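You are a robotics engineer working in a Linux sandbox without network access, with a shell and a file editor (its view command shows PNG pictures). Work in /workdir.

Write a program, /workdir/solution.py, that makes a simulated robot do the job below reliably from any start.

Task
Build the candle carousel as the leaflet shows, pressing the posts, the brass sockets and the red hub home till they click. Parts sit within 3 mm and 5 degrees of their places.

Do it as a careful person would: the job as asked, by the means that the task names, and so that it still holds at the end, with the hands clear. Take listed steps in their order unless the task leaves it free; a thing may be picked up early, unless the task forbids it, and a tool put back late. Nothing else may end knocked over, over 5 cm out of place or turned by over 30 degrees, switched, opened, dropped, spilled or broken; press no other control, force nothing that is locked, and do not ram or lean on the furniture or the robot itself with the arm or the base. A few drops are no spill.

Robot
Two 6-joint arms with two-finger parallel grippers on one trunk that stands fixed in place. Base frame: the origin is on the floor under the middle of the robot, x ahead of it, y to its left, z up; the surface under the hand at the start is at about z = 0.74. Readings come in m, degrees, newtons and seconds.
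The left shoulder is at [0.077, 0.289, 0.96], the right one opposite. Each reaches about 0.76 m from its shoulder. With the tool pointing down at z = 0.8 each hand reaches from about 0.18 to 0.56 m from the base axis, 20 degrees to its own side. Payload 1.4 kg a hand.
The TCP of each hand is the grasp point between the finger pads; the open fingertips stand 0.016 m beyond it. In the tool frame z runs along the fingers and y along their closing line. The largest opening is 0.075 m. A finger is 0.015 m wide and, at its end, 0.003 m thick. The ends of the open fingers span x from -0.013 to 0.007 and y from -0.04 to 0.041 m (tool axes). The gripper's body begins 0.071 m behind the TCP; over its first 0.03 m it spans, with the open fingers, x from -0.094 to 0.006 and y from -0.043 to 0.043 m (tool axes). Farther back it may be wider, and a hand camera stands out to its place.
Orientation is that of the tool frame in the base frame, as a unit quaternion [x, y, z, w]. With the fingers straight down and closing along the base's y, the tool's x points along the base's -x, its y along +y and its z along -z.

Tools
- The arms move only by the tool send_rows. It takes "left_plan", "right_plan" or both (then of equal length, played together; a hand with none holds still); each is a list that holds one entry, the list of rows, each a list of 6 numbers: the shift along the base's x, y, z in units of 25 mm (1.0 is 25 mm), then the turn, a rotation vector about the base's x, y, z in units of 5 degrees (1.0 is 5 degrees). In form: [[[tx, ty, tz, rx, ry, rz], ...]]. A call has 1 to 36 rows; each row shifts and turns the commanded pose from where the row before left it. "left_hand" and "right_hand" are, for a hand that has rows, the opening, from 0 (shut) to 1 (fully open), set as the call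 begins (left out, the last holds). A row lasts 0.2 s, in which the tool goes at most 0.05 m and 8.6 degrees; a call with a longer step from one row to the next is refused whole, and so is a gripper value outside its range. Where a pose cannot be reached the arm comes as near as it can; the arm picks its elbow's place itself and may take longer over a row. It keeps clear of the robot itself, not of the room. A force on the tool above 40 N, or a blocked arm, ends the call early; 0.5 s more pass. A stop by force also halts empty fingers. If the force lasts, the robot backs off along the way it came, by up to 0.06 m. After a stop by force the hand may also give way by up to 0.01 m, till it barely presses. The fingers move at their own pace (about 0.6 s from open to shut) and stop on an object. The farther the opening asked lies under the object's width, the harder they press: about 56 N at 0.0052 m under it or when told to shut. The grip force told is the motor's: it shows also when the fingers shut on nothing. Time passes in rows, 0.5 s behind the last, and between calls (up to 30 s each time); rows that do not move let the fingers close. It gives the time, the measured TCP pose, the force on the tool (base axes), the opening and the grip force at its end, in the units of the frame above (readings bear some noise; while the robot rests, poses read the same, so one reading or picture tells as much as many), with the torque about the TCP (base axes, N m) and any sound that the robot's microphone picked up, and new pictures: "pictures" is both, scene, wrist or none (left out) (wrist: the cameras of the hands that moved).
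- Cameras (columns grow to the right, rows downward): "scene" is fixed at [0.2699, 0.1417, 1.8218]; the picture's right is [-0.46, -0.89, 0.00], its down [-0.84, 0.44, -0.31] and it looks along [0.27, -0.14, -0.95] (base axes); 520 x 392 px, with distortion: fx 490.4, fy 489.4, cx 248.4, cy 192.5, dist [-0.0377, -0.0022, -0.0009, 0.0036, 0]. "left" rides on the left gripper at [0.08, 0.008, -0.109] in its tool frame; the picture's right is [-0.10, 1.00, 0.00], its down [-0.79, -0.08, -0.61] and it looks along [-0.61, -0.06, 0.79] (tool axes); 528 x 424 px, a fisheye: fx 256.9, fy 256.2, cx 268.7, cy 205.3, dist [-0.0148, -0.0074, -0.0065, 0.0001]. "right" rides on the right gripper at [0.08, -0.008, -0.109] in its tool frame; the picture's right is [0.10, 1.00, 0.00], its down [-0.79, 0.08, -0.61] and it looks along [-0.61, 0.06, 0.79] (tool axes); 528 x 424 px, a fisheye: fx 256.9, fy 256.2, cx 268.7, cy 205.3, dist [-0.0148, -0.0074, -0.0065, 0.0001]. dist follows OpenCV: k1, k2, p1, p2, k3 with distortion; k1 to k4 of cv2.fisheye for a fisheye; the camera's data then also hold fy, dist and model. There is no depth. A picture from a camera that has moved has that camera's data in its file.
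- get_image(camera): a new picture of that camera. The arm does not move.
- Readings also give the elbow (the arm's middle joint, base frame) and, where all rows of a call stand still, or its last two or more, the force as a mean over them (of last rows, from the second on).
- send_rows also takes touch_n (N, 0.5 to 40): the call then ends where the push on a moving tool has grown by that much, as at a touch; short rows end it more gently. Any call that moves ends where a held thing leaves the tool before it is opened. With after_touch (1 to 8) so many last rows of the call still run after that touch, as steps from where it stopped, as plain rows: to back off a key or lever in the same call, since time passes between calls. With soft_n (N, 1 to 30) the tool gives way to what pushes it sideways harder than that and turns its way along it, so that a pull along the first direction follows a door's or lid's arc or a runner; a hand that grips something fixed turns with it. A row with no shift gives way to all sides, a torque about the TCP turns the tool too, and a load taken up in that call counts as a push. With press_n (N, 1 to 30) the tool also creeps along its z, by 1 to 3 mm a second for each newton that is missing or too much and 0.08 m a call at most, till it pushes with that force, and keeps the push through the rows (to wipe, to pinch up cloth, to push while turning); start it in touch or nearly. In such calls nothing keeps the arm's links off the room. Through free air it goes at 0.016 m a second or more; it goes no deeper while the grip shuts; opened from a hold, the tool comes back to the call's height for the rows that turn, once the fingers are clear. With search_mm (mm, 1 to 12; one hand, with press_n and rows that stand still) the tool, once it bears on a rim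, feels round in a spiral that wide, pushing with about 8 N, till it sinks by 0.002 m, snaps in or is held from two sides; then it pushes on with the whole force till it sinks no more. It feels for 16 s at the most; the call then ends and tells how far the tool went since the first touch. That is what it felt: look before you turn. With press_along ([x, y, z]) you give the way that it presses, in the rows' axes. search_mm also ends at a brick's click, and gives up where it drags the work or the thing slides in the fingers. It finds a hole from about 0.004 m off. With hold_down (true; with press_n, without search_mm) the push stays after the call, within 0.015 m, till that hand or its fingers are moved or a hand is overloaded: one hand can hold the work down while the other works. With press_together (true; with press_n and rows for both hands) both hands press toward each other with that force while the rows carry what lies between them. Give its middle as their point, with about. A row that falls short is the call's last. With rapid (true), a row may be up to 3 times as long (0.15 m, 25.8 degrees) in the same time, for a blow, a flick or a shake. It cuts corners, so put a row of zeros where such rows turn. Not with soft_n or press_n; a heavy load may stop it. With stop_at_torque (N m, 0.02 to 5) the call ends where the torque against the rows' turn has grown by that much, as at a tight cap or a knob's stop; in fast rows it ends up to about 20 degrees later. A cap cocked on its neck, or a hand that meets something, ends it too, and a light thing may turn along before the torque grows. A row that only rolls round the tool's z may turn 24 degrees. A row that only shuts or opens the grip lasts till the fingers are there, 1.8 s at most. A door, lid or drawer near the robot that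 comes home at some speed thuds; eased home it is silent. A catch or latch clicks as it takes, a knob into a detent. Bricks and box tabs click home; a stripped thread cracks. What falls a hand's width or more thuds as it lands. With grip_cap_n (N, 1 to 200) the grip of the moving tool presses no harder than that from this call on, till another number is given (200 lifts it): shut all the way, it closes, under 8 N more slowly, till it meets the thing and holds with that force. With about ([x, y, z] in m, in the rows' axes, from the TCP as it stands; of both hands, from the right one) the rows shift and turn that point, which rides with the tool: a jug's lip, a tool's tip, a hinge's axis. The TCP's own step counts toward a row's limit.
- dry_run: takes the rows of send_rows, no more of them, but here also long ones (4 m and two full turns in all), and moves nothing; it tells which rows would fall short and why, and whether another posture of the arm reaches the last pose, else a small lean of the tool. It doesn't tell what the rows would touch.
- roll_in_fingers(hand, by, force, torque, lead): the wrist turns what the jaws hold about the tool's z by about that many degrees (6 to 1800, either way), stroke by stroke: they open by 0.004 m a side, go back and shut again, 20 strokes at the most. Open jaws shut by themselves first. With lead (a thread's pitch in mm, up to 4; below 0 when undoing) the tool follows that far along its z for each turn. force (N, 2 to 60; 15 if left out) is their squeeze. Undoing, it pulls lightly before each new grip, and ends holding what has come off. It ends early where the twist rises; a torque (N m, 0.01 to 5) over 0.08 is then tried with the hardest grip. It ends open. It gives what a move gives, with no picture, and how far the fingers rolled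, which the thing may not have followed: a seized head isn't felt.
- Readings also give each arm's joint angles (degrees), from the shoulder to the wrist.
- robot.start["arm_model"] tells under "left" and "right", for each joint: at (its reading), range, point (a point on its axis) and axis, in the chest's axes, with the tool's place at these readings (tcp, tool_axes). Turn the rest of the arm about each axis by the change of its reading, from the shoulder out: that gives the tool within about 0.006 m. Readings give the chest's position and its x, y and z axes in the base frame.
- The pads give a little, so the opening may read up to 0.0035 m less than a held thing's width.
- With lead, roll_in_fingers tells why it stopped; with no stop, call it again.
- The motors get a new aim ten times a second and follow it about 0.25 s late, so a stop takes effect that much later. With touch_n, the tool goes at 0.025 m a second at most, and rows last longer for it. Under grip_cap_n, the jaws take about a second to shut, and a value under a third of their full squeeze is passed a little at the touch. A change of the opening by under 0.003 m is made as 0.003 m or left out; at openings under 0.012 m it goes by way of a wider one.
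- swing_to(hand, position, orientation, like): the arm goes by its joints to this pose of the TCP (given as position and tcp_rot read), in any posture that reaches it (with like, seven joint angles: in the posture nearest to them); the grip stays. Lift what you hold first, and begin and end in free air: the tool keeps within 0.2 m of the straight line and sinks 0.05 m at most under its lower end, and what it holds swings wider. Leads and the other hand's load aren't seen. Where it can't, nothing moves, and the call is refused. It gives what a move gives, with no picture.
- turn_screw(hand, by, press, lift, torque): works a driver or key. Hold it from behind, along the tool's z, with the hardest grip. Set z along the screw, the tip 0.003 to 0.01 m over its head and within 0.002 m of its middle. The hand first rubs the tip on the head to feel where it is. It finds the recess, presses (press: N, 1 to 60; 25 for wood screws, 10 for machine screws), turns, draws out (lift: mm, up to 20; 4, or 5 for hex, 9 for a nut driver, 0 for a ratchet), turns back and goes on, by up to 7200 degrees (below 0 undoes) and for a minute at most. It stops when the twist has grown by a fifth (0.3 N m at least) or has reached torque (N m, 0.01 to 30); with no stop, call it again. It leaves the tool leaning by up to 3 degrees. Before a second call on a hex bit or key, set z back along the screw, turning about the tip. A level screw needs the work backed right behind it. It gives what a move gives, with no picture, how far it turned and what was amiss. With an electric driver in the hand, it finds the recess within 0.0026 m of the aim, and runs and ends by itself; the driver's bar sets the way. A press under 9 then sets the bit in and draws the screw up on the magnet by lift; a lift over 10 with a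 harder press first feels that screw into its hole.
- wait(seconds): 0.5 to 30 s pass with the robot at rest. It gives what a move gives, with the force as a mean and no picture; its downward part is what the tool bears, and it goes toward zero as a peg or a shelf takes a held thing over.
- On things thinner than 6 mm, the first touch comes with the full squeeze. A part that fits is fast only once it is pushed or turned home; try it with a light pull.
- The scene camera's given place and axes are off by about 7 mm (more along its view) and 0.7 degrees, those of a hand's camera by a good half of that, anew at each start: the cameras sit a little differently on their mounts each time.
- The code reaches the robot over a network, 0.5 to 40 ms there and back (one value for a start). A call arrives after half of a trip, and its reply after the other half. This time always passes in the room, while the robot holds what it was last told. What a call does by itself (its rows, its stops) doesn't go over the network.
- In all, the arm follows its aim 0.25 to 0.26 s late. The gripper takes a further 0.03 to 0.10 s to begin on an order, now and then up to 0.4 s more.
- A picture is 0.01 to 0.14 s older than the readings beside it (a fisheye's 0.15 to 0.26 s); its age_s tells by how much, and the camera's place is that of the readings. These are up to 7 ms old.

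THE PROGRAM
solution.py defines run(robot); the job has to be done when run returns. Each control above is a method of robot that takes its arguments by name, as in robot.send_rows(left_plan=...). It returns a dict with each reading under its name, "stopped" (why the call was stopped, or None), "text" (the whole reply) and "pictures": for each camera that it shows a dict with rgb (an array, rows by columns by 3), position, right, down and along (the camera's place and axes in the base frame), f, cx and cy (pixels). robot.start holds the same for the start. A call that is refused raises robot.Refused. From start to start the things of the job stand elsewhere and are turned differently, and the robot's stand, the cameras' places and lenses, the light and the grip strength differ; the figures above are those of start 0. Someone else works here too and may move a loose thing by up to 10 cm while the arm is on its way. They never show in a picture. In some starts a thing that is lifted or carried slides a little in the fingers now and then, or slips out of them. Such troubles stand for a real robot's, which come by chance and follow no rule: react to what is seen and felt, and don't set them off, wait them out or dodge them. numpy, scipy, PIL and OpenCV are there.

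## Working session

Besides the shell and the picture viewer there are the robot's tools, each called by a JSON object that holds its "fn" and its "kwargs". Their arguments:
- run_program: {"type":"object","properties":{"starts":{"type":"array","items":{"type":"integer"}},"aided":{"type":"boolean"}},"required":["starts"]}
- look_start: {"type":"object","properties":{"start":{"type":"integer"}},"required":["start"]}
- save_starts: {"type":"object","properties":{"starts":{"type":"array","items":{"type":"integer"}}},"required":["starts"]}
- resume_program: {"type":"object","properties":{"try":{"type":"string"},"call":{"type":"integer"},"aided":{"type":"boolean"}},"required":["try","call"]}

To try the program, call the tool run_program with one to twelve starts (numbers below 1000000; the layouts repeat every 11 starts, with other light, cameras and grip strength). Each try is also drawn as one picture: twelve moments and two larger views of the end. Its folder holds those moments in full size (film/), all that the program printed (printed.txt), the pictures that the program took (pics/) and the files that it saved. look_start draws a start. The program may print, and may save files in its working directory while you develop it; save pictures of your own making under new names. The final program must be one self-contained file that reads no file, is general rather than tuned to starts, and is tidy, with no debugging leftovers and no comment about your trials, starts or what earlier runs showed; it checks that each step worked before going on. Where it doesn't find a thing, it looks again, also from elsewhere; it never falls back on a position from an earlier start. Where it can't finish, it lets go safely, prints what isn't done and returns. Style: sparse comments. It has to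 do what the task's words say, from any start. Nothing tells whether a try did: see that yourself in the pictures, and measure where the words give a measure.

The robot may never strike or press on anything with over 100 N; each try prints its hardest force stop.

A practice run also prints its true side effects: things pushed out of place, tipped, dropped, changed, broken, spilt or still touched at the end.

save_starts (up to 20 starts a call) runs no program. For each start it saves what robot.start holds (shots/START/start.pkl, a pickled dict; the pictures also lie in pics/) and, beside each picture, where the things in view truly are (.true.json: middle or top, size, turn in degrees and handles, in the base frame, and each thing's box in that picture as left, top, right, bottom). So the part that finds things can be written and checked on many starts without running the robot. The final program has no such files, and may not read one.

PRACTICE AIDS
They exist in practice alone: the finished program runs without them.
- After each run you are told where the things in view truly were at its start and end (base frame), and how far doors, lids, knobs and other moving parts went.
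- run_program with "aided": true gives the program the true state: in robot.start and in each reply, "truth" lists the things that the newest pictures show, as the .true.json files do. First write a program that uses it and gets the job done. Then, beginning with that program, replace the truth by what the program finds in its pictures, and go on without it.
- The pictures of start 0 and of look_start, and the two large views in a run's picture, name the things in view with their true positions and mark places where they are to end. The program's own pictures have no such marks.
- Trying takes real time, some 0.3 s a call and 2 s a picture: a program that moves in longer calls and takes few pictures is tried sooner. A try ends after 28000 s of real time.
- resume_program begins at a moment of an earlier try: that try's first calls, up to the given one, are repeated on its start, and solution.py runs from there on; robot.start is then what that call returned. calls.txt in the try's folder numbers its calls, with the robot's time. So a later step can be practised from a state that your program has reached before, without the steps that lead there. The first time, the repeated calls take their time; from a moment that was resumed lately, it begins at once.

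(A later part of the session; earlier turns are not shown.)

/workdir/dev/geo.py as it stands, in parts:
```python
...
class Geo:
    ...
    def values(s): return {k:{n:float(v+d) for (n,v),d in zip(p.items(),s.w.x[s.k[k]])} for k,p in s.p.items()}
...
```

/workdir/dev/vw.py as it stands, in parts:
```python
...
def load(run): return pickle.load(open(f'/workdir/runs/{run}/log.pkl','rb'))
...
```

```bash
cd /workdir; cat src/50_arm.py
```

```text
# ---------------------------------------------------------------- moving

class Trouble(Exception):
    """A step went otherwise than planned."""


DOWN = pose(turn=(0, np.pi, 0))
EASY = np.array([0, 30, 80, 40, 90, 0]) * DEG
FULL_WIDTH = 0.075


def tool_turn(yaw, pitch):
    """Fingers down, then leant forward by `pitch` toward the heading `yaw`; both may be arrays."""
    T = np.tile(np.eye(4), np.shape(yaw) + (1, 1))
    T[..., :3, :3] = Rotation.from_euler('ZY', np.stack([yaw, -np.asarray(pitch)], -1)).as_matrix()
    return T @ DOWN


class Arm(Hand):
    """Moves a hand in spite of its joints' friction and softness."""
    STIFFNESS = np.array([80, 80, 80, 10, 10, 10])

    def __init__(self, world, side, robot):
        super().__init__(world, side, robot.start)
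        self.robot, self.other, self.reply = robot, None, robot.start
        self.friction = np.array([0.3, 1.6, 1.0, 1.3, 1.0, 0.95]) * DEG
        self.breakaway = np.zeros((2, 6))
        self.command, self.doubt = self.q.copy(), np.ones(6)
        self.clicked, self.load = False, np.zeros(6)

    def send(self, commands, **options):
        """Plays joint commands as rows, one row to each if it is near enough."""
        rows, T = [], self.chain.forward(self.command)[0]
        commands = np.clip(commands, self.chain.low + 0.5 * DEG, self.chain.high - 0.5 * DEG)
        for goal in self.chain.forward(commands)[0]:
            row = np.r_[(goal[:3, 3] - T[:3, 3]) / 0.025, turn_between(T, goal) / (5 * DEG)]
            n = int(max(norm(row[:3]) / 1.95, norm(row[3:]) / 1.68)) + 1
            rows += [(row / n).tolist()] * n
            T = goal
        for first in range(0, len(rows), 36):
            self.reply = self.robot.send_rows(**{self.side + '_plan': [rows[first:first + 36]]}, **options)
            self.read(self.reply)
            self.other.read(self.reply)
            self.clicked |= 'click' in self.reply['text']
            if self.reply['stopped'] or 'out of reach' in self.reply['text']:
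                self.command, self.doubt = self.q.copy(), np.ones(6)
                raise Trouble(f"the {self.side} arm stopped: {self.reply['stopped'] or 'out of reach'}")
        self.command = commands[-1]

    def follow(self, path, free=True, load=0.0):
        """Runs through true postures, a row to each, leading every joint by its friction."""
        path = np.vstack([self.true_joints(), path])
        steps = np.diff(path, axis=0)
        way = np.sign(steps) * (np.abs(steps).sum(0) > 0.15 * DEG)
        readings = path[1:] - self.error(path[1:]) - self.world.x[self.scatter]
        commands = readings + way * (self.friction + self.LASH) + load
        self.send(np.vstack([commands, commands[-1]]))
        if free:
            # Joints that slid to rest tell where the command really stands, and how great their friction is.
            slid = np.abs(steps[-4:].sum(0)) > 0.8 * DEG
            over = (self.q - (self.command - way[-1] * self.friction)) * slid
            self.command = self.command + over * self.doubt / (self.doubt + 0.08)
            self.friction -= 0.12 * np.clip(over * way[-1], -0.5 * DEG, 0.5 * DEG) * (self.doubt < 0.2)
            self.doubt = np.where(slid, self.doubt * 0.08 / (self.doubt + 0.08), self.doubt) + 0.015

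    def swing(self, q, speed=0.15):
        """A straight move in joint space."""
        start = self.true_joints()
        T = self.chain.forward(np.linspace(start, q, 9))[0]
        length = norm(np.diff(T[:, :3, 3], axis=0), axis=1).sum() + 0.25 * norm(turn_between(T[:-1], T[1:]), axis=1).sum()
        self.follow(start + (q - start) * eased(length / speed)[:, None])

    def line(self, goal, speed=0.06, free=True):
        """A straight move of the tool."""
        T = self.pose()
        shift, turn = goal[:3, 3] - T[:3, 3], turn_between(T, goal)
        poses = np.array([shifted(pose(turn=turn * t) @ shifted(T, -T[:3, 3]), T[:3, 3] + shift * t)
                          for t in eased((norm(shift) + 0.15 * norm(turn)) / speed)])
        path, reached = self.chain.solve(poses, self.true_joints())
        if not reached.all():
            raise Trouble(f'the {self.side} arm cannot reach that far')
        self.follow(path, free)

    def nudge(self, change, learn=True):
        """Moves the joints by fractions of a degree, with a short pulse past their friction."""
        way, before = np.sign(change), self.q
        size = np.abs(change + (way * self.LASH - self.play)) * (way != 0)
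        size = np.minimum(size, 0.6 * DEG)
        which = ((way > 0).astype(int), np.arange(6))
        push = self.friction + self.breakaway[which] + np.sqrt(5 * DEG * size)
        self.send(np.array([before + way * push, before + way * size, before + way * size]))
        if learn:
            moved = np.maximum((self.q - before) * way, 0)
            lack = np.sqrt(5 * DEG * size) - np.sqrt(5 * DEG * moved)
            self.breakaway[which] = np.clip(self.breakaway[which] + 0.35 * lack * (way != 0), -0.9 * DEG, 0.9 * DEG)

    def miss(self, goal, point):
        """The shift of a point of the tool, and the turn, that remain to the goal."""
        T = self.pose()
        return np.r_[apply(goal, point) - apply(T, point), turn_between(T, goal)]

    def correction(self, miss, point, weights):
        """The joint change that best makes up a miss; joints that would add little stay still."""
        J = self.chain.jacobian(self.true_joints(), apply(self.pose(), point)) * weights[:, None]
        used = np.arange(6) > 0  # the shoulder's swivel has too much play for fine moves
        for _ in range(5):
            A = J * used
            change = np.linalg.solve(A.T @ A + 0.05 ** 2 * np.eye(6), A.T @ (miss * weights))
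            effect = np.where(used, np.abs(change) * norm(J, axis=0), 1)
            if effect.min() > 0.22 * MM:
                break
            used[effect.argmin()] = False
        return change * used

    def settle(self, goal, point=np.zeros(3), within=0.5 * MM, lever=0.05, tries=12):
        """Brings a point of the tool onto its goal; a turn counts as the shift it makes at `lever`."""
        weights = np.array([1, 1, 0.6, lever, lever, lever])
        for _ in range(tries):
            miss = self.miss(goal, point)
            change = self.correction(miss, point, weights)
            if norm(miss * weights) < within or not change.any():
                break
            if np.abs(change).max() > 1.2 * DEG or norm(miss[3:]) > 2.5 * DEG:
                self.line(goal, 0.04)
            else:
                self.nudge(0.8 * change)

    def push(self, goal, point, force):
        """Heads for the goal while bearing down with `force` at a point of the tool."""
        q = self.chain.solve(goal, self.true_joints())[0]
        torque = -force * self.chain.jacobian(q, apply(goal, point))[2]
        load = torque * (1 / self.STIFFNESS + self.SAG)
        self.follow(np.array([q, q]), free=False, load=np.array([[0.5], [1], ]) * (load - self.load) + self.load)
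        self.load = load
        return torque

    def set_width(self, width):
        self.send(self.q[None])
        self.send(self.command[None], **{self.side + '_hand': float(np.clip(width / FULL_WIDTH, 0, 1))})

    def posture(self, targets):
        """Postures for tool poses, and how much room each leaves to the joints' limits."""
        bearing = np.arctan2(*(targets[..., :2, 3] - self.chain.points[0, :2]).T[::-1])
        q, reached = self.chain.solve(targets, EASY - np.eye(6)[0] * np.asarray(bearing)[..., None])
        low = np.maximum(self.chain.low, np.array([-90, -90, 18, -90, 15, -180]) * DEG)
        high = np.minimum(self.chain.high, np.array([90, 180, 160, 90, 165, 180]) * DEG)
        return q, np.where(reached, np.minimum(q - low, high - q).min(-1), -1)

    def clearance(self, q, width=None, ignore=(), carry=None, cap=0.03):
        """The least gap, up to `cap`, between the arm with its load and all else, for a stack of postures."""
        T = self.chain.forward(q)[0]
        width = self.width if width is None else width
        carried = [(self, np.eye(4))] + [(f, pose((0, s * width / 2, 0))) for f, s in zip(self.fingers, (-1, 1))]
        carried += [(b, b.local()) for b in self.world.bodies
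                    if b.parent is self and b.kind in KINDS and b.known and b not in ignore] + (carry or [])
        things = [(s, b.pose()) for b in self.world.bodies if b.present() and not b.rides_on(self) and b not in ignore
                  for s in b.solids if s.hides]
        middles, sizes = np.array([apply(B, s.middle) for s, B in things]), np.array([s.size for s, _ in things])
        other_balls, other_radii = self.other.links(self.other.true_joints())
        balls, radii = self.links(q)
        gap = np.minimum(cap, (norm(balls[:, :, None] - other_balls, axis=-1) - radii[:, None] - other_radii).min((1, 2)))
        gap = np.minimum(gap, (balls[..., 2] - radii).min(1) - TABLE)
        near = norm(balls[:, :, None] - middles, axis=-1).min((0, 1)) < sizes + 0.05 + cap
        for solid, B in [t for t, n in zip(things, near) if n]:
            gap = np.minimum(gap, (solid.distance(apply(inverse(B), balls)) - radii).min(1))
        for body, local in carried:
            for solid in body.solids:
                if not solid.hides:
                    continue
                S = T @ local
                middle, points = apply(S, solid.middle[None]), apply(S, solid.balls[:, :3])
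                gap = np.minimum(gap, points[..., 2].min(1) - TABLE + (4 * MM if body.kind == 'finger' else 0))
                gap = np.minimum(gap, (solid.distance(apply(inverse(S), other_balls)) - other_radii).min(1))
                near = norm(middle - middles, axis=-1) - sizes - solid.size < gap[:, None]
                for j in np.flatnonzero(near.any(0)):
                    k, (other, B) = np.flatnonzero(near[:, j]), things[j]
                    k = k[other.distance(apply(inverse(B), middle[k, 0])) - solid.size < gap[k]]
                    if len(k):
                        there = other.distance(apply(inverse(B), points[k])) - solid.balls[:, 3]
                        back = solid.distance(apply(inverse(S[k]) @ B, other.balls[:, :3])) - other.balls[:, 3]
                        gap[k] = np.minimum(gap[k], np.minimum(there.min(1), back.min(1)))
        return gap

    def travel(self, goal, ignore=()):
        """Goes to a posture by the shortest roomy way found through raised postures."""
        start = self.true_joints()
        ends = self.clearance(np.array([start, goal]), ignore=ignore)
        T = self.chain.forward(np.array([start, goal]))[0]

        def room(a, b):
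            q = np.linspace(a, b, int(np.abs(b - a).max() / (1.5 * DEG)) + 2)
            away = norm(self.chain.forward(q)[0][:, None, :3, 3] - T[:, :3, 3], axis=-1)
            return (self.clearance(q, ignore=ignore) - np.minimum((ends + 0.15 * away).min(1) - 3 * MM, 0.026)).min()

        routes = [[goal]]
        for rise in (0.04, 0.09, 0.15, 0.22):
            raised = []
            for end, q in zip(T, (start, goal)):
                tries = np.array([shifted(end, UP * rise - back * end[:3, 2]) for back in (0, 0.04, 0.08, 0.14)])
                options, reached = self.chain.solve(tries, q)
                raised.append(options[reached.argmax()] if reached.any() else q - rise * np.array([0, 2, 0, 0, 0, 0]))
            routes += [[raised[0], goal], [raised[1], goal], [*raised, goal]]
        for _ in range(25):
            via = start + (goal - start) * RANDOM.uniform(0, 1, 6) + RANDOM.normal([0, -0.25, 0.05, 0, 0, 0], 0.2)
            routes.append([np.clip(via, self.chain.low + 0.3, self.chain.high - 0.1), goal])
        best = -1, None
        for route in routes:
            worst = 1
            for a, b in zip([start] + route, route):
                worst = min(worst, room(a, b))
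                if worst < best[0]:
                    break
            if worst > best[0]:
                best = worst, route
            if worst >= 0:
                break
        if best[0] < -0.012:
            raise Trouble(f'the {self.side} arm finds no free way')
        for q in best[1]:
            self.swing(q)


def eased(seconds):
    t = np.linspace(0, 1, max(int(np.ceil(seconds / 0.2 * 1.25)), 2) + 1)[1:]
    return 0.5 * t + 0.5 * t * t * (3 - 2 * t)
```

```bash
cd /workdir; cat src/60_job.py; cat dev/wrap.py dev/mk.sh dev/lib.py dev/vw.py
```

```text
# ---------------------------------------------------------------- the job

class Kind:
    """How a part is gripped and fitted; lengths in mm along the part's axis."""

    def __init__(self, side, width, grips, tip, depth, press=0, turns=None, lever=50):
        self.side, self.width, self.grips, self.tip, self.depth = side, width * MM, grips, tip * MM, depth * MM
        self.press, self.turns, self.lever = press, turns, lever * MM


KINDS = {
    'post': Kind('right', 15, [(0, 0, z, 0) for z in (60, 75, 90)], -12, 12, press=32),
    'turntable': Kind('left', 7, [(0, 0, z, 0) for z in (80, 95, 110)], 0, 24),
    'tree': Kind('right', 23.8, [(0, 0, 13, 0)], -6, 6, lever=25),
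    'bar': Kind('right', 26, [(0, y, 11.5, 90) for y in (-30, -15)], 0, 44, turns=(0, 180), lever=78),
    'socket': Kind('right', 20.8, [(0, 0, 15, 0)], -10, 10, press=32, lever=25),
    'candle': Kind('right', 14, [(0, 0, z, 0) for z in (40, 50)], 0, 14, lever=25),
    'hub': Kind('left', 58, [(0, 0, 13, 0)], 0, 16, press=32, lever=25),
    'vane': Kind('left', 10, [(x, 0, 12, 0) for x in (8, 14)], -17, 17, turns=(0,), lever=25),
}
PAD = np.array([0, 0, 7 * MM])
WORK_AREA = {'base': (0.3, 0.66, -0.22, 0.14), 'tray': (0.4, 0.7, -0.52, -0.18), 'rack': (0.18, 0.55, 0.08, 0.42),
             'turntable': (0.38, 0.72, 0.0, 0.36), 'hub': (0.36, 0.7, 0.12, 0.47), 'bar': (0.24, 0.56, -0.48, -0.1)}
SEARCH_TURNS = {'tray': np.arange(-42, 43, 3), 'rack': np.arange(-51, 52, 3), 'bar': np.arange(-90, 90, 5)}
HOLE_PERIOD = {'base': 360, 'turntable': 120, 'hub': 60}
SEATED = spread(0.3, 0.4, 0.5, 0)


def note(*words):
    pass


class Job:
    def __init__(self, robot):
        self.robot, world, shapes = robot, World(), kit_shapes()
        self.world = world
        self.arms = {side: Arm(world, side, robot) for side in ('left', 'right')}
        self.arms['left'].other, self.arms['right'].other = self.arms['right'], self.arms['left']
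        scene = Body(world, 'camera', (), None, camera_pose(robot.start['pictures']['scene']), spread(6, 10, 0.7, 0.7))
        self.cameras = {'scene': scene, **{side: arm.camera for side, arm in self.arms.items()}}
        self.table = Body(world, 'table', (), None, pose((0.5, 0, TABLE)), spread(0, 1.5, 0.1, 0))
        self.fence = Body(world, 'fence', [box(None, (700, 900), (-700, 600), (740, 1020)),
                                           box(None, (400, 900), (-900, -545), (740, 835))])
        self.things = {kind: Body(world, kind, shapes[kind], self.table, sd=np.zeros(6)) for kind in WORK_AREA}
        for thing in self.things.values():
            thing.known = False
        self.base, self.turntable, self.hub = (self.things[k] for k in ('base', 'turntable', 'hub'))
        self.stock = {kind: [Body(world, kind, shapes[kind], self.things['tray'], place(*p), spread(0.4, 0.3, 0.7, 0))
                             for p in places] for kind, places in TRAY_PLACES.items()}
        self.stock['vane'] = [Body(world, 'vane', shapes['vane'], self.things['rack'], place(*p) @ pose(turn=(0, 2 * DEG, 0)),
                                   spread(0.4, 0.3, 0.7, 1)) for p in RACK_PLACES]

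    # -------------------------------------------------------- looking

    def shot(self, name):
        return Shot(self.cameras[name], self.robot.get_image(camera=name)['pictures'][name])

    def fit(self, shot, bodies):
        """Matches a group. Gives the share of each outline found, or nothing if the group is out of view."""
        saved, shares = self.world.save(), {}
        while bodies:
            result = shot.match(bodies)
            shares.update({b: share for b, (share, count) in zip(bodies, result) if count > 12})
            total = sum(count for _, count in result)
            bad = [b for b in bodies if shares.get(b, 1) < 0.5]
            note('fit', shot, bodies, result)
            if total > 20 and not bad and shot.surprise < 9:
                return shares
            self.world.restore(saved)
            if total <= 20:
                return {b: s for b, s in shares.items() if b not in bodies}
            if not bad or sum(share * count for share, count in result) < 0.5 * total:
                break
            bodies = [b for b in bodies if b not in bad]
        return {b: min(share, 0.49) for b, share in shares.items()}

    def track(self, shot, thing):
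        """Follows a thing on the table, also if it was moved. True if seen, False if gone, None if out of view."""
        shares = self.fit(shot, thing.group())
        self.shares.update(shares)
        if not shares or max(shares.values()) >= 0.5:
            return True if shares else None
        x, y = thing.pose()[:2, 3]
        return self.find(shot, thing, (x - 0.14, x + 0.14, y - 0.14, y + 0.14))

    def find(self, shot, thing, region):
        saved = self.world.save()
        for score, T in shot.candidates(thing, pose(UP * TABLE), region, SEARCH_TURNS.get(thing.kind, [0])):
            if score < 0.35:
                break
            if thing.known and thing.kind in HOLE_PERIOD:
                T[:3, :3] = thing.pose()[:3, :3]
            thing.put(self.table, self.level(T), spread(6, 0.2, 0.1, 4))
            if thing.kind in HOLE_PERIOD:
                shot.match([thing])
                turn, dark = shot.hole_turn(thing, HOLE_PERIOD[thing.kind])
                T = thing.pose() @ place(yaw=turn)
                self.world.restore(saved)
                note('holes', thing.kind, turn, dark)
                if dark < 0.45:
                    continue
                thing.put(self.table, self.level(T), spread(6, 0.2, 0.1, 4))
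            shares = self.fit(shot, thing.group())
            note('find', thing.kind, score, T[:3, 3], list(shares.values()))
            if shares.get(thing, 0) > 0.6:
                self.shares.update(shares)
                return True
            self.world.restore(saved)
        return False

    def level(self, T):
        """The pose on the table, in the table's frame, that lies under T."""
        T = inverse(self.table.pose()) @ T
        return pose((*T[:2, 3], 0), UP * heading(T[:3, 0]))

    def root(self, body):
        while body.parent is not self.table and body.parent not in self.arms.values():
            body = body.parent
        return body

    def look(self, name, *wanted):
        """Takes a picture and matches the wanted bodies in it; `shares` then tells how well each was seen."""
        shot, self.shares = self.shot(name), {}
        for root in dict.fromkeys(self.root(b) for b in wanted):
            if root.parent is self.table:
                if self.track(shot, root) is False:
                    raise Trouble(f'the {root.kind} is not where it was')
            else:
                self.shares.update(self.fit(shot, [root]))
        return shot

    def survey(self):
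        """Looks over the table from above until all that stands on it is known."""
        views = [('right', 0.33, -0.25, 10, 25), ('left', 0.33, 0.25, -10, 25), ('right', 0.43, -0.36, -10, 25),
                 ('left', 0.43, 0.27, 10, 25), ('right', 0.40, -0.13, 40, 15), ('left', 0.40, 0.14, -40, 15),
                 ('right', 0.28, -0.36, -25, 5), ('left', 0.27, 0.32, 25, 5)]
        for i, (side, x, y, yaw, pitch) in enumerate(views):
            arm = self.arms[side]
            if i == 0:
                self.park(arm.other)
            arm.travel(arm.posture(shifted(tool_turn(yaw * DEG, pitch * DEG), (x, y, 0.96)))[0])
            shot, self.shares = self.shot(side), {}
            things = [t for t in self.things.values() if t.parent is self.table]
            for thing in sorted(things, key=lambda t: not t.known):
                if thing.known:
                    self.track(shot, thing)
                elif np.mean(WORK_AREA[thing.kind][2:]) * y > -0.02:
                    self.find(shot, thing, WORK_AREA[thing.kind])
            if i in (4, 5):
                self.park(arm)
            if i >= 5 and all(t.known for t in things):
                return
        raise Trouble('not found: ' + ', '.join(t.kind for t in self.things.values() if not t.known))

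    def park(self, arm):
        way = 1 if arm.side == 'left' else -1
        q = arm.posture(shifted(tool_turn(way * 0.5, 0.1), (0.24, way * 0.43, 0.98)))[0]
        if np.abs(q - arm.true_joints()).max() > 0.1:
            arm.travel(q)

    def watch(self, arm, marks, keep_clear):
        """Sets the idle arm's camera to see the marks across the working camera's line of sight."""
        n, middle = 1500, marks.mean(0)
        bearing = heading(middle - arm.chain.points[0])
        T = tool_turn(bearing + RANDOM.uniform(-1.3, 1.3, n), RANDOM.uniform(0.1, 1.35, n))
        ray = unit(np.c_[RANDOM.uniform(-0.55, 0.1, n), RANDOM.uniform(-0.9, 0.9, n), np.ones(n)])
        mount, away = arm.camera.local()[:3, 3], RANDOM.uniform(0.15, 0.32, n)
        T[:, :3, 3] = middle - (T[:, :3, :3] @ (mount + ray * away[:, None])[..., None])[..., 0]
        sight = (T[:, :3, :3] @ ray[..., None])[..., 0]
        across = norm(np.cross(sight, unit(middle - arm.other.camera.pose()[:3, 3])), axis=1)
        merit = across * ramp(-sight[:, 2], 0.05, 0.3) * ramp(-sight[:, 2], 0.95, 0.5) / (away + 0.1)
        seen = project(self.robot.start['pictures'][arm.side], apply(inverse(T @ arm.camera.local()), marks))
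        merit *= seen[1].all(1) * (seen[0][..., 1].min(1) > 25)
        order = np.argsort(-merit)[:500]
        q, room = arm.posture(T[order])
        order, q = order[room > 6 * DEG][:150], q[room > 6 * DEG][:150]
        free = arm.clearance(q, FULL_WIDTH, cap=0.04) > keep_clear
        best = 0, None
        arm.known = False
        for i, posture in list(zip(order[free], q[free]))[:40]:
            hidden = trace(self.world, arm.other.camera, apply(T[i], mount), marks)[0]
            best = max(best, (merit[i] * (1 - hidden.mean()) ** 2, posture), key=lambda b: b[0])
        arm.known = True
        note('watch', best[0], free.sum())
        if best[1] is None:
            return False
        arm.travel(best[1])
        return True

    # -------------------------------------------------------- planning

    def grips(self, kind):
        """Tool poses in the part's frame, and how much each is preferred."""
        options = [(place(*at) @ tool_turn(0.0, pitch * DEG) @ pose(-PAD), -0.05 * abs(pitch - 38) - 0.5 * i)
                   for i, at in enumerate(KINDS[kind].grips) for pitch in range(20, 66, 7)]
        return np.array([g for g, _ in options]), np.array([p for _, p in options]) * MM

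    def rate(self, arm, part, at, grips, ignore, rise, press=False):
        """For each grip, the best of the part's equal turns at a pose: its merit and the part's pose."""
        kind = KINDS[part.kind]
        bearing = heading(at[:3, 3] - arm.chain.points[0]) - heading(at[:3, 0])
        turns = np.array(kind.turns or bearing / DEG + np.arange(-60, 61, 12))
        spots = np.array([at @ place(yaw=t) for t in turns])
        tools = spots[None] @ grips[:, None]
        q, room = arm.posture(tools.reshape(-1, 4, 4))
        high, high_room = arm.posture(shifted(tools.reshape(-1, 4, 4), UP * rise))
        room = np.minimum(room, high_room)
        if press:
            room = np.minimum(room, 72 * DEG - q[:, 3])
        merit, k = np.full(len(q), -1.0), np.flatnonzero(room > 3 * DEG)
        if len(k):
            width = min(kind.width + 0.014, FULL_WIDTH)
            gaps = [arm.clearance(q[k] + (high[k] - q[k]) * t, width, [part, self.fence, *ignore], cap=0.016) for t in (0, 0.5, 1)]
            merit[k] = (np.min(gaps, 0) + 0.3 * np.mean(gaps, 0) - 0.01 * ramp(room[k], 20 * DEG, 3 * DEG)
                        - 0.003 * np.abs(q[k, 4] - np.pi / 2))
        merit = merit.reshape(len(grips), -1)
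        outer = [s.distance(apply(inverse(grips), np.vstack([p.balls[:, :3] for p in part.solids if p.hides]))).min(1)
                 for s in arm.solids]
        return np.minimum(merit.max(1), np.min(outer, 0) + 0.005), spots[merit.argmax(1)]

    def plan(self, arm, part, host, seat):
        kind = KINDS[part.kind]
        grips, liking = self.grips(part.kind)
        taking, spots = self.rate(arm, part, part.pose(), grips, [part.parent], 0.03)
        fitting, seats = self.rate(arm, part, host.pose() @ seat, grips, [], kind.depth + 0.015, kind.press > 0)
        i = (np.minimum(taking, fitting) + 0.2 * (taking + fitting) + liking).argmax()
        note('plan', part.kind, i, taking * 1000, fitting * 1000)
        turn = inverse(part.pose()) @ spots[i]
        return min(taking[i], fitting[i]), turn @ grips[i], inverse(host.pose()) @ seats[i] @ inverse(turn)

    # -------------------------------------------------------- handling

    def approach(self, arm, T, ignore=()):
        q, room = arm.posture(T)
        if room < 0:
            raise Trouble(f'the {arm.side} arm cannot reach that far')
        arm.travel(q, ignore)

    def take(self, arm, part, grip):
        kind, home = KINDS[part.kind], part.parent
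        arm.set_width(min(kind.width + 0.024, FULL_WIDTH))
        self.approach(arm, shifted(part.pose() @ grip, UP * 0.035 - 0.02 * (part.pose() @ grip)[:3, 2]))
        self.look(arm.side, part)
        arm.line(shifted(part.pose() @ grip, UP * 0.02))
        self.look(arm.side, part)
        arm.line(shifted(part.pose() @ grip, UP * 0.004), 0.04)
        self.look(arm.side, part)
        arm.settle(part.pose() @ grip, PAD, 0.8 * MM)
        self.look(arm.side, part)
        note('grip miss', arm.miss(part.pose() @ grip, PAD) * 1000)
        arm.set_width(0)
        note('width', arm.width, arm.reply[arm.side + '_grasp_force'])
        if abs(arm.width - kind.width) > 4 * MM:
            raise Trouble(f'the {part.kind} was not gripped')
        held = inverse(arm.pose()) @ part.pose()
        about = inverse(held) @ pose(PAD)
        part.put(arm, held, np.array([1, 1, 1, 0, 0, 0]) * MM + np.array([0, 0, 0, 1, 1.5, 1]) * DEG, about)
        if home is not self.table:
            home.loosen(spread(2, 0, 0, 1))
        arm.line(shifted(arm.pose(), UP * 0.03), 0.04, free=False)
        self.look(arm.side, part)
        note('in hand', self.world.x[part.k] * [1e3, 1e3, 1e3, 57, 57, 57])

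    def insert(self, arm, part, host, seat):
        kind = KINDS[part.kind]

        def goal(height):
            return shifted(host.pose() @ seat, UP * height) @ inverse(part.local())

        def tip():
            return apply(part.local(), UP * kind.tip)

        def look():
            self.look(arm.side, host, part)
            if watched:
                self.look(arm.other.side, host, part)

        self.approach(arm, goal(kind.depth + 0.02))
        self.look(arm.side, host, part)
        arm.line(goal(kind.depth + 0.012))
        mouth = apply(host.pose() @ seat, UP * (kind.tip + kind.depth))
        watched = self.watch(arm.other, mouth + np.array([(0, 0, 2), (0, 0, 6), (12, 0, 8), (-12, 0, 8), (0, 12, 8), (0, -12, 8)]) * MM, 0.03)
        look()
        for height in (5, 3, 2.5, 2.5):
            arm.settle(goal(kind.depth + height * MM), tip(), 0.4 * MM, kind.lever)
            look()
            miss = arm.miss(goal(kind.depth), tip())
            note('hover', miss * [1e3, 1e3, 1e3, 57, 57, 57])
            if height < 5 and norm(miss[:2]) < 0.5 * MM:
                break
        weights = np.array([1, 1, 0.7, 0.03, 0.03, kind.lever])
        for _ in range(14):
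            miss = arm.miss(goal(kind.depth), tip())
            note('peck', miss * [1e3, 1e3, 1e3, 57, 57, 57])
            if miss[2] > 3.5 * MM:
                break
            miss[2] = -1.3 * MM
            arm.nudge(arm.correction(miss * [0.8, 0.8, 1, 0.5, 0.5, 0.5], tip(), weights), learn=False)
        host_root = self.root(host)
        host_root.loosen(spread(1.5, 0, 0, 1))
        part.loosen(spread(0.5, 0.5, 1, 0))
        look()
        note('entered', arm.miss(goal(kind.depth), tip()) * [1e3, 1e3, 1e3, 57, 57, 57], self.world.x[part.k] * [1e3, 1e3, 1e3, 57, 57, 57])
        arm.clicked, force, last = False, 0, 1
        for _ in range(24):
            height = -arm.miss(goal(0), tip())[2]
            note('push', force, arm.miss(goal(0), tip()) * [1e3, 1e3, 1e3, 57, 57, 57], arm.reply[arm.side + '_contact_force'], arm.clicked)
            if last - height < 1.5 * MM:
                force += 3
            if arm.clicked or force > max(kind.press, 6):
                break
            last = height
            arm.push(goal(max(height - 4 * MM, 0)), tip(), force)
        arm.push(goal(0), tip(), 0)
        host_root.loosen(spread(2, 0, 0, 1))
        part.loosen(spread(1, 2, 2, 0))
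        look()
        note('seated', arm.miss(goal(0), tip()) * [1e3, 1e3, 1e3, 57, 57, 57], self.world.x[part.k] * [1e3, 1e3, 1e3, 57, 57, 57])
        arm.set_width(min(kind.width + 0.014, FULL_WIDTH))
        part.put(host, seat, spread(0.7, 3, 2, 5 if part.kind in ('turntable', 'hub', 'vane') else 0))
        host_root.loosen(spread(1.5, 0, 0, 1))
        arm.line(shifted(arm.pose(), UP * 0.03), 0.05)
        look()
        note('placed', self.world.x[part.k] * [1e3, 1e3, 1e3, 57, 57, 57], self.shares.get(part))
        self.park(arm.other)

    def fit_part(self, part, host, seat):
        arm = self.arms[KINDS[part.kind].side]
        self.park(arm.other)
        merit, grip, seat = self.plan(arm, part, host, seat)
        self.take(arm, part, grip)
        self.insert(arm, part, host, seat)

    def build(self):
        self.survey()
        for part, hole in zip(self.stock['post'], POST_HOLES):
            self.fit_part(part, self.base, place(*hole))
        self.fit_part(self.turntable, self.base, place(z=26))


def run(robot):
    Job(robot).build()


# ---- development wrapper
import pickle as _pk, time as _tm, os as _os, traceback as _tb
_KEYS = ('stopped', 'text', 'taken', 'truth', 'pictures', 'clock')
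class _Rec:
    def __init__(s, robot):
        s.r = robot; s.start = robot.start; s.Refused = robot.Refused; s.log = [('start', {}, robot.start)]; s.n = 0
    def __getattr__(s, name):
        def f(**k):
            r = getattr(s.r, name)(**k); s.n += 1
            s.log.append((name, k, {a: ({c: {x: y for x, y in p.items() if x != 'rgb' or KEEP} for c, p in b.items()} if a == 'pictures' else b) for a, b in r.items()}))
            if r.get('stopped') or any(k not in _KEYS and not k.startswith(('left', 'right', 'chest')) for k in r): note('REPLY', r.get('stopped'), {k: v for k, v in r.items() if k not in _KEYS and not k.startswith(('left', 'right', 'chest'))})
            return r
        return f
KEEP = False
_LOG = []; _SNAP = []
def _f(v):
    if isinstance(v, (float, np.floating)): return '%.3g' % v
    if isinstance(v, (list, tuple)): return '[' + ' '.join(_f(a) for a in v) + ']'
    if isinstance(v, np.ndarray): return '[' + ' '.join('%.1f' % a if abs(v).max() > 1.5 else '%.2f' % a for a in v.ravel()) + ']'
    return str(v)
def note(*w):
    if w[0] == 'fit':
        _, shot, bodies, res = w
        if sum(c for s, c in res) < 1: return
        cam = shot.camera.parent.side if shot.camera.parent else 'scene'
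        w = ['  fit', cam, ' '.join('%s:%.2f/%d' % (b.kind[:4], s, c) for b, (s, c) in zip(bodies, res) if c > 0), 's%.1f' % getattr(shot, 'surprise', 0)]
        if hasattr(shot, 'last'):
            o, wt, seen, fit = shot.last; _SNAP.append((REC.n, cam, w[2], (o['uv'] + o['normal'] * fit[:, None]).astype('f4'), wt.astype('f2'), o['plain']))
    _LOG.append('%d %s' % (REC.n, ' '.join(_f(a) for a in w)))
_match = Shot.match
def _m(s, bodies):
    W = s.world
    _STATE.append((REC.n, W.bodies.index(s.camera), [W.bodies.index(b) for b in bodies], W.x.copy(), W.P.astype('f4') if len(_STATE) % 1 == 0 and FULL else None,
                   [(None if b.parent is None else W.bodies.index(b.parent), b.nominal, b.known) for b in W.bodies], [(b.q, b.play, b.width) for b in W.bodies if b.kind == 'hand'], s.camera.balance))
    return _match(s, bodies)
Shot.match = _m; _STATE = []; FULL = True
_run = run
def run(robot):
    global REC
    REC = _Rec(robot); np.set_printoptions(precision=2, suppress=True, linewidth=190)
    try: _run(REC)
    except Exception: print(_tb.format_exc()[-1500:])
    finally:
        _pk.dump(REC.log, open('log.pkl', 'wb')); _pk.dump(_SNAP, open('snap.pkl', 'wb')); _pk.dump(_STATE, open('state.pkl', 'wb'))
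        open('notes.txt', 'w').write('\n'.join(_LOG) + '\n'); print('cpu %.0f' % _tm.process_time())
cd /workdir; cat src/[1-9]*.py $@ dev/wrap.py > solution.py; python3 -c "import solution"
import glob, pickle, sys, os
sys.path.insert(0,'/workdir/dev')
from vw import *
for f in sorted(glob.glob('/workdir/src/[0-9]*.py')): exec(compile(open(f).read(),f,'exec'))
np.set_printoptions(precision=2,suppress=True,linewidth=190)
def overlay(shot,bodies,scale=2,rgb=None,wire=False):
    im=cv2.resize(shot.lens['rgb'],None,fx=scale,fy=scale,interpolation=cv2.INTER_CUBIC) if rgb is None else rgb
    P=lambda u:tuple(int(v) for v in np.round((np.array(u)+0.5)*scale-0.5))
    if wire:
        for b in bodies:
            for s in b.solids:
                k=s.outline(apply(inverse(b.pose()),shot.camera.pose()[:3,3]))
                for a,c in zip(s.a[k],s.b[k]):
                    uv,ok=shot.project(apply(b.pose(),np.linspace(a,c,8)))
                    for i in range(7):
                        if ok[i] and ok[i+1]: cv2.line(im,P(uv[i]),P(uv[i+1]),(0,255,255),1)
        return im
    o=shot.outline(bodies)
    if o is None: return im
    off,m=shot.edges(o); w=(m*np.exp(-0.5*(off/0.9)**2)).sum(0)
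    for u,a,pl in zip(o['uv'],w,o['plain']):
        cv2.circle(im,P(u),1 if scale>2 else 0,(0,255,255) if a>0.1 else (0,0,255) if pl else (255,0,255),-1)
    return im
def truth(r,name): return [t for t in r.get('truth',[]) if name in t['name']]
import pickle, numpy as np, cv2
from PIL import Image
def load(run): return pickle.load(open(f'/workdir/runs/{run}/log.pkl','rb'))
def pics(L, cam=None):
    return [(i,c,p) for i,(n,k,r) in enumerate(L) for c,p in r.get('pictures',{}).items() if cam in (None,c)]
def sheet(ims, name='a', cols=3, scale=1, labels=None, flip=False):
    ims=[np.ascontiguousarray(i[::-1,::-1] if flip else i) for i in ims]
    ims=[cv2.resize(i,None,fx=scale,fy=scale,interpolation=cv2.INTER_CUBIC if scale>=1 else cv2.INTER_AREA) for i in ims]
    h=max(i.shape[0] for i in ims); w=max(i.shape[1] for i in ims); cols=min(cols,len(ims))
    W=np.zeros((h*((len(ims)+cols-1)//cols),w*cols,3),np.uint8)
    for j,i in enumerate(ims):
        if i.ndim==2: i=np.dstack([i]*3)
        i=np.ascontiguousarray(i.astype(np.uint8))
        if labels is not None: cv2.putText(i,str(labels[j]),(3,14),0,0.5,(255,255,0),1)
        W[h*(j//cols):h*(j//cols)+i.shape[0],w*(j%cols):w*(j%cols)+i.shape[1]]=i
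    Image.fromarray(W).save(f'/workdir/view/{name}.png')
```

View /workdir/start0/pics/000_scene.png

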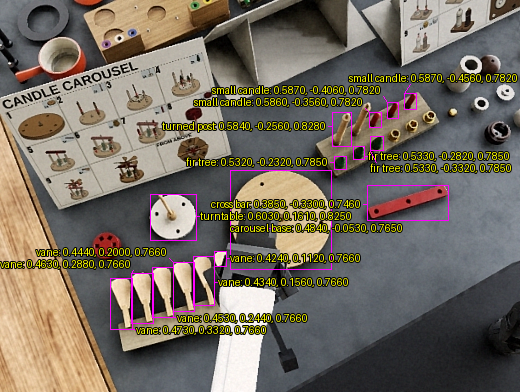

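```bash
cd /workdir; ls runs; ls view; grep -v "  fit" runs/011_start0/notes.txt | tail -40; python3 - <<'E'
import pickle,numpy as np
L=pickle.load(open('/workdir/runs/011_start0/log.pkl','rb'))
for i,(n,k,r) in list(enumerate(L))[-9:]:
    print(i,n,np.round(np.array(list(k.values())[0])[0],2).tolist() if n=='send_rows' else k)
    print('   ',r.get('right_position'),r.get('right_joint angles'),r.get('right_contact_force'),r.get('stopped'))
print(L[-1][2]['text'])
E
```

```text
002_start6
003_start0
004_start0
004_start13
006_start28
007_start0
008_start0
009_start0
009_start13
010_start13
011_start0
a.png
b.png
c.png
3 holes base 0 0.65
3 find base 0.773 [0.49 -0.06 0.74] [0.876]
3 find tray 0.676 [0.56 -0.36 0.74] [0.834 0.865 0.905 0.916 0.918 0.875 0.883 0.904 0.875 0.842 0.859 0.789]
3 find bar 0.933 [0.39 -0.33 0.74] [0.664]
5 find rack 0.769 [0.41 0.23 0.74] [0.591 0.876 0.826 0.877 0.88 0.863 0.877]
5 find rack 0.546 [0.42 0.27 0.74] [0.37 0.824 0.877 0.88 0.863 0.877 0.0107]
5 find rack 0.519 [0.40 0.18 0.74] [0.348 0.107 0.879 0.828 0.877 0.88 0.864]
5 holes turntable -55 0.269
5 holes turntable -57 0.255
5 holes turntable -57 0.282
5 holes hub 2 0.807
5 find hub 0.717 [0.61 0.32 0.74] [0.856]
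9 find rack 0.632 [0.41 0.23 0.74] [0.888 0.862 0.888 0.887 0.895 0.881 0.885]
9 holes turntable 55 0.34
9 holes turntable 52 0.67
9 find turntable 0.482 [0.61 0.16 0.74] [0.815]
15 plan post 18 [0.8 5.0 10.5 17.0 18.5 18.9 18.9 12.0 12.9 19.2 18.8 18.7 19.5 20.1 17.9 18.8 19.4 19.7 20.8 20.7 20.8] [0.8 5.0 10.5 17.0 20.8 20.8 20.8 14.9 18.4 20.8 20.8 20.8 20.8 20.8 17.9 20.8 20.8 20.8 20.8 20.8 20.8]
27 grip miss [-0.5 0.2 0.3 -0.6 6.4 3.1]
29 width 0.0138 56.2
31 in hand [-2.0 -1.0 0.1 -0.7 1.6 -0.0]
35 watch 3.32 29
44 hover [-0.1 -0.0 -4.7 -0.0 0.2 0.0]
58 hover [-0.1 -0.1 -2.4 0.0 0.1 -0.0]
58 peck [-0.1 -0.1 -2.4 0.0 0.1 -0.0]
59 peck [-0.3 -0.0 2.0 0.1 -0.1 -0.0]
60 peck [-0.2 0.0 6.4 0.2 -0.3 -0.0]
62 entered [-0.6 -0.3 6.1 0.2 -0.2 -0.1] [0.78 -0.62 0.15 -0.52 -0.67 0.10]
62 push 0 [-0.6 -0.3 -5.9 0.2 -0.2 -0.1] [0.6 1.3 -0.4] False
63 push 0 [-0.7 -0.4 -4.5 0.1 -0.0 -0.1] [3.1 2 0.8] False
64 push 3 [0.2 0.3 -1.6 0.2 -0.1 -0.1] [2 2.3 2] False
65 push 3 [0.2 0.3 -1.5 0.2 -0.1 -0.1] [0.8 1.3 2.3] False
66 push 6 [0.65 0.85 0.31 0.17 -0.01 -0.14] [-0.3 0.1 4.2] False
67 push 6 [0.64 0.85 0.31 0.17 -0.00 -0.14] [-0.9 -0.1 4.8] False
68 push 9 [1.2 1.5 1.2 0.3 -0.1 -0.2] [1.7 2.3 7] False
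69 REPLY stopped in row 3 (right hand): the arm was blocked; the commanded pose is now the measured one {'stops so far': 1, 'stopped in row 3 (right hand)': 'the arm was blocked; the commanded pose is now the measured one'}
61 get_image {'camera': 'right'}
    None None None None
62 get_image {'camera': 'left'}
    None None None None
63 send_rows [[-0.07, -0.01, -0.41, 0.08, -0.1, 0.0], [0.02, 0.02, 0.12, -0.06, 0.08, -0.0], [0.0, 0.0, 0.0, 0.0, 0.0, 0.0]]
    [0.481, 0.0197, 0.8558] [37.0, 34.4, 0.0, 97.9, 3.0, 91.0, 6.1] [3.1, 2.0, 0.8] None
64 send_rows [[-0.39, -0.3, -1.11, -0.41, 0.53, -0.0], [-0.15, -0.12, 0.19, -0.18, 0.22, -0.0], [0.0, 0.0, 0.0, 0.0, 0.0, 0.0]]
    [0.4808, 0.0184, 0.8529] [36.9, 34.5, 0.0, 98.3, 2.5, 90.9, 6.0] [2.0, 2.3, 2.0] None
65 send_rows [[-0.02, -0.02, -0.14, 0.06, -0.08, 0.0], [0.02, 0.02, 0.12, -0.06, 0.08, 0.0], [0.0, 0.0, 0.0, 0.0, 0.0, 0.0]]
    [0.4808, 0.0185, 0.8528] [36.9, 34.5, 0.0, 98.3, 2.5, 90.9, 6.0] [0.8, 1.3, 2.3] None
66 send_rows [[-0.31, -0.24, -0.53, -0.23, 0.3, -0.0], [-0.27, -0.21, -0.27, -0.35, 0.45, -0.0], [0.0, 0.0, 0.0, 0.0, 0.0, 0.0]]
    [0.4802, 0.018, 0.851] [36.9, 34.6, 0.0, 98.8, 1.9, 91.0, 5.9] [-0.3, 0.1, 4.2] None
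67 send_rows [[0.2, 0.19, 0.24, 0.22, -0.11, -0.16], [-0.2, -0.19, -0.24, -0.22, 0.11, 0.16], [0.0, 0.0, 0.0, 0.0, 0.0, 0.0]]
    [0.4799, 0.0184, 0.851] [37.0, 34.6, 0.0, 98.8, 1.9, 91.0, 5.9] [-0.9, -0.1, 4.8] None
68 send_rows [[-0.1, -0.04, -0.15, -0.07, 0.27, -0.16], [-0.52, -0.43, -0.59, -0.5, 0.49, 0.16], [0.0, 0.0, 0.0, 0.0, 0.0, 0.0]]
    [0.4797, 0.0174, 0.85] [36.9, 34.6, 0.0, 98.9, 2.0, 91.0, 5.8] [1.7, 2.3, 7.0] None
69 send_rows [[-0.11, -0.05, -0.13, -0.08, 0.26, -0.17], [-0.54, -0.45, -0.54, -0.49, 0.5, 0.17], [0.0, 0.0, 0.0, 0.0, 0.0, 0.0]]
    [0.4806, 0.0191, 0.8519] [37.0, 34.5, 0.0, 98.8, 1.7, 91.0, 6.1] [-0.9, 0.2, 1.7] stopped in row 3 (right hand): the arm was blocked; the commanded pose is now the measured one
clock: 118.3
left_position: [0.4529, 0.0729, 0.8488]
left_tcp_rot: [0.462, 0.723, -0.284, 0.429]
left_contact_force: [0.0, 0.1, -0.5]
left_moment: [-0.03, 0.0, -0.01]
left_width: 0.0751
left_grasp_force: 0.0
left_joint angles: [18.0, 25.3, 0.0, 126.3, -23.1, 49.1, -26.7]
left_elbow: [0.1859, 0.259, 1.199]
right_position: [0.4806, 0.0191, 0.8519]
right_tcp_rot: [-0.243, 0.892, 0.133, 0.358]
right_contact_force: [-0.9, 0.2, 1.7]
right_moment: [-0.04, 0.09, 0.0]
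right_width: 0.0138
right_grasp_force: 56.4
right_joint angles: [37.0, 34.5, 0.0, 98.8, 1.7, 91.0, 6.1]
right_elbow: [0.1951, -0.1982, 1.1772]
right joints allow a turn about the tool's z of: [110.0, -120.0]
chest position: [0.0, 0.0001, 0.9601]
chest axes: [[1.0, 0.0, 0.0001], [0.0, 1.0, 0.0], [-0.0001, 0.0, 1.0]]
stops so far: 1
stopped in row 3 (right hand): the arm was blocked; the commanded pose is now the measured one
```

```bash
cd /workdir; cat dev/exp5.py dev/exp_base.py; for r in 007_start0 008_start0 009_start0 009_start13 010_start13; do echo $r; ls runs/$r | head -20 | tr '\n' ' '; grep -c . runs/$r/calls.txt; grep -i -c block runs/$r/calls.txt; done; head -c 1500 runs/011_start0/calls.txt; python3 - <<'E'
import pickle
L=pickle.load(open('/workdir/runs/011_start0/log.pkl','rb'))
print(L[0][2]['arm_model']['right'])
E
```

```text
def run(robot):
    w = World(); A = {h: Arm(w, h, robot) for h in ('left', 'right')}; A['left'].other, A['right'].other = A['right'], A['left']
    Body(w, 'x', [box(None, (0, 10), (0, 10), (0, 10))])
    rng = np.random.default_rng(1); out = []
    A['left'].travel(A['left'].posture(shifted(tool_turn(0.3, 0.0), [0.27, 0.42, 0.98]))[0])
    a = A['right']; nud = a.nudge; idx = []
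    def nudge(c, learn=True):
        q = a.q; t = a.true_joints(); nud(c); out.append((c, a.true_joints() - t, a.q - q, a.breakaway.copy()))
        if len(idx) < 50: robot.get_image(camera='right'); idx.append(robot.n)
    a.nudge = nudge
    for p, pitch, yaw in (([0.47, -0.1, 0.89], 30, 25), ([0.52, -0.14, 0.85], 45, 40)):
        T = shifted(tool_turn(yaw * DEG, pitch * DEG), p); q0 = a.posture(T)[0]
        a.travel(q0)
        for i in range(5): a.swing(q0 + rng.uniform(-4, 4, 6) * DEG, 0.06)
        a.swing(q0); res = []
        for i in range(16):
            G = shifted(T, rng.uniform(-2, 2, 3) * MM); n = len(out); a.settle(G); res.append('%d:%.1f' % (len(out) - n, norm(a.miss(G, np.zeros(3))[:2]) * 1000))
        print(*res); print(a.breakaway / DEG, a.friction / DEG)
    _pk.dump((out, idx), open('out.pkl', 'wb'))
import numpy as np, pickle, time, os
from scipy.spatial.transform import Rotation as Rot

DOWN = np.diag([-1.0, 1.0, -1.0])
def rz(a): return Rot.from_euler('z', a, degrees=True).as_matrix()
def ry(a): return Rot.from_euler('y', a, degrees=True).as_matrix()
def rx(a): return Rot.from_euler('x', a, degrees=True).as_matrix()

class X:
    def __init__(s, robot):
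        s.r = robot; s.last = robot.start; s.log = [('start', {}, robot.start)]
        s.cmd = {h: s.pose(h) for h in ('left', 'right')}
    def pose(s, h):
        return np.array(s.last[h + '_position']), Rot.from_quat(s.last[h + '_tcp_rot']).as_matrix()
    def call(s, name, **k):
        r = getattr(s.r, name)(**k)
        s.log.append((name, k, r))
        if 'left_position' in r: s.last = r
        return r
    def go(s, h, p, R, step=0.04, frm=None, **k):
        p0, R0 = frm or s.cmd[h]
        d = np.array(p) - p0; w = Rot.from_matrix(R @ R0.T).as_rotvec(degrees=True)
        n = int(max(1, np.ceil(np.linalg.norm(d) / step), np.ceil(np.linalg.norm(w) / 7)))
        rows = [list(d / n / 0.025) + list(w / n / 5)] * n + [[0] * 6] * k.pop('still', 2)
        r = s.call('send_rows', **{h + '_plan': [rows]}, **k)
        s.cmd[h] = (np.array(p), R)
        q, Q = s.pose(h)
        pass
        return r
    def save(s):
        pickle.dump(s.log, open('log.pkl', 'wb'))
007_start0
calls.txt film film.png pics printed.txt solution.py 3
0
008_start0
calls.txt film film.png log.pkl pics printed.txt solution.py 183
0
009_start0
calls.txt film film.png log.pkl out.pkl pics printed.txt solution.py 225
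0
009_start13
calls.txt film film.png log.pkl out.pkl pics printed.txt solution.py 225
0
010_start13
calls.txt film film.png log.pkl out.pkl pics printed.txt solution.py 234
0
1 5.3 s send_rows
2 9.6 s send_rows
3 9.6 s get_image
4 17.6 s send_rows
5 17.6 s get_image
6 23.7 s send_rows
7 23.7 s get_image
8 26.6 s send_rows
9 26.6 s get_image
10 33.3 s send_rows
11 33.3 s get_image
12 40.2 s send_rows
13 44.0 s send_rows
14 44.0 s get_image
15 50.9 s send_rows
16 52.1 s send_rows
17 53.2 s send_rows
18 59.5 s send_rows
19 60.6 s send_rows
20 60.6 s get_image
21 62.5 s send_rows
22 62.6 s get_image
23 64.3 s send_rows
24 64.3 s get_image
25 65.7 s send_rows
26 66.8 s send_rows
27 66.9 s get_image
28 67.8 s send_rows
29 68.8 s send_rows
30 70.5 s send_rows
31 70.5 s get_image
32 75.4 s send_rows
33 76.7 s send_rows
34 76.8 s get_image
35 78.2 s send_rows
36 86.5 s send_rows
37 88.3 s send_rows
38 88.3 s get_image
39 88.5 s get_image
40 90.1 s send_rows
41 91.3 s send_rows
42 92.4 s send_rows
43 92.5 s get_image
44 92.6 s get_image
45 94.0 s send_rows
46 95.1 s send_rows
47 96.2 s send_rows
48 97.4 s send_rows
49 98.5 s send_rows
50 99.7 s send_rows
51 100.8 s send_rows
52 101.9 s send_rows
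53 103.1 s send_rows
54 104.2 s send_rows
55 105.3 s send_rows
56 106.5 s send_rows
57 106.5 s get_image
58 106.7 s get_image
59 108.2 s send_rows
60 109.3 s send_rows
61 109.3 s get_image
62 109.5 s get_image
63 111.0 s send_rows
64 112.1 s send_rows
65 113.2 s send_rows
66 114.4 s send_rows
67 115.5 s send_rows
68 116.7 s send_rows
69 118.3 s send_rows
{'at': [-40.6, 5.61, 0.0, 103.78, 71.94, 90.98, -39.63], 'range': [[-148.0, 173.0], [-88.0, 118.0], [0.0, 0.0], [2.0, 175.0], [-88.0, 88.0], [2.0, 178.0], [-118.0, 118.0]], 'point': [[0.06, -0.3, -0.0409], [0.0752, -0.313, 0.0], [0.0752, -0.313, 0.0], [0.0948, -0.3298, 0.2627], [0.2854, -0.4932, 0.238], [0.3141, -0.5178, 0.1631], [0.2831, -0.492, 0.1287]], 'axis': [[0.0, 0.0, 1.0], [0.6508, 0.7592, 0.0], [0.0, 0.0, 0.0], [0.6508, 0.7592, 0.0], [0.6508, 0.7592, 0.0], [-0.759, 0.6506, 0.0232], [-0.0287, 0.0022, -0.9996]], 'slides': [False, False, False, False, False, False, False], 'tcp': [0.2353, -0.491, -0.001], 'tool_axes': [[-0.9994, 0.0168, 0.0287], [0.0169, 0.9999, 0.0017], [-0.0287, 0.0022, -0.9996]]}
```

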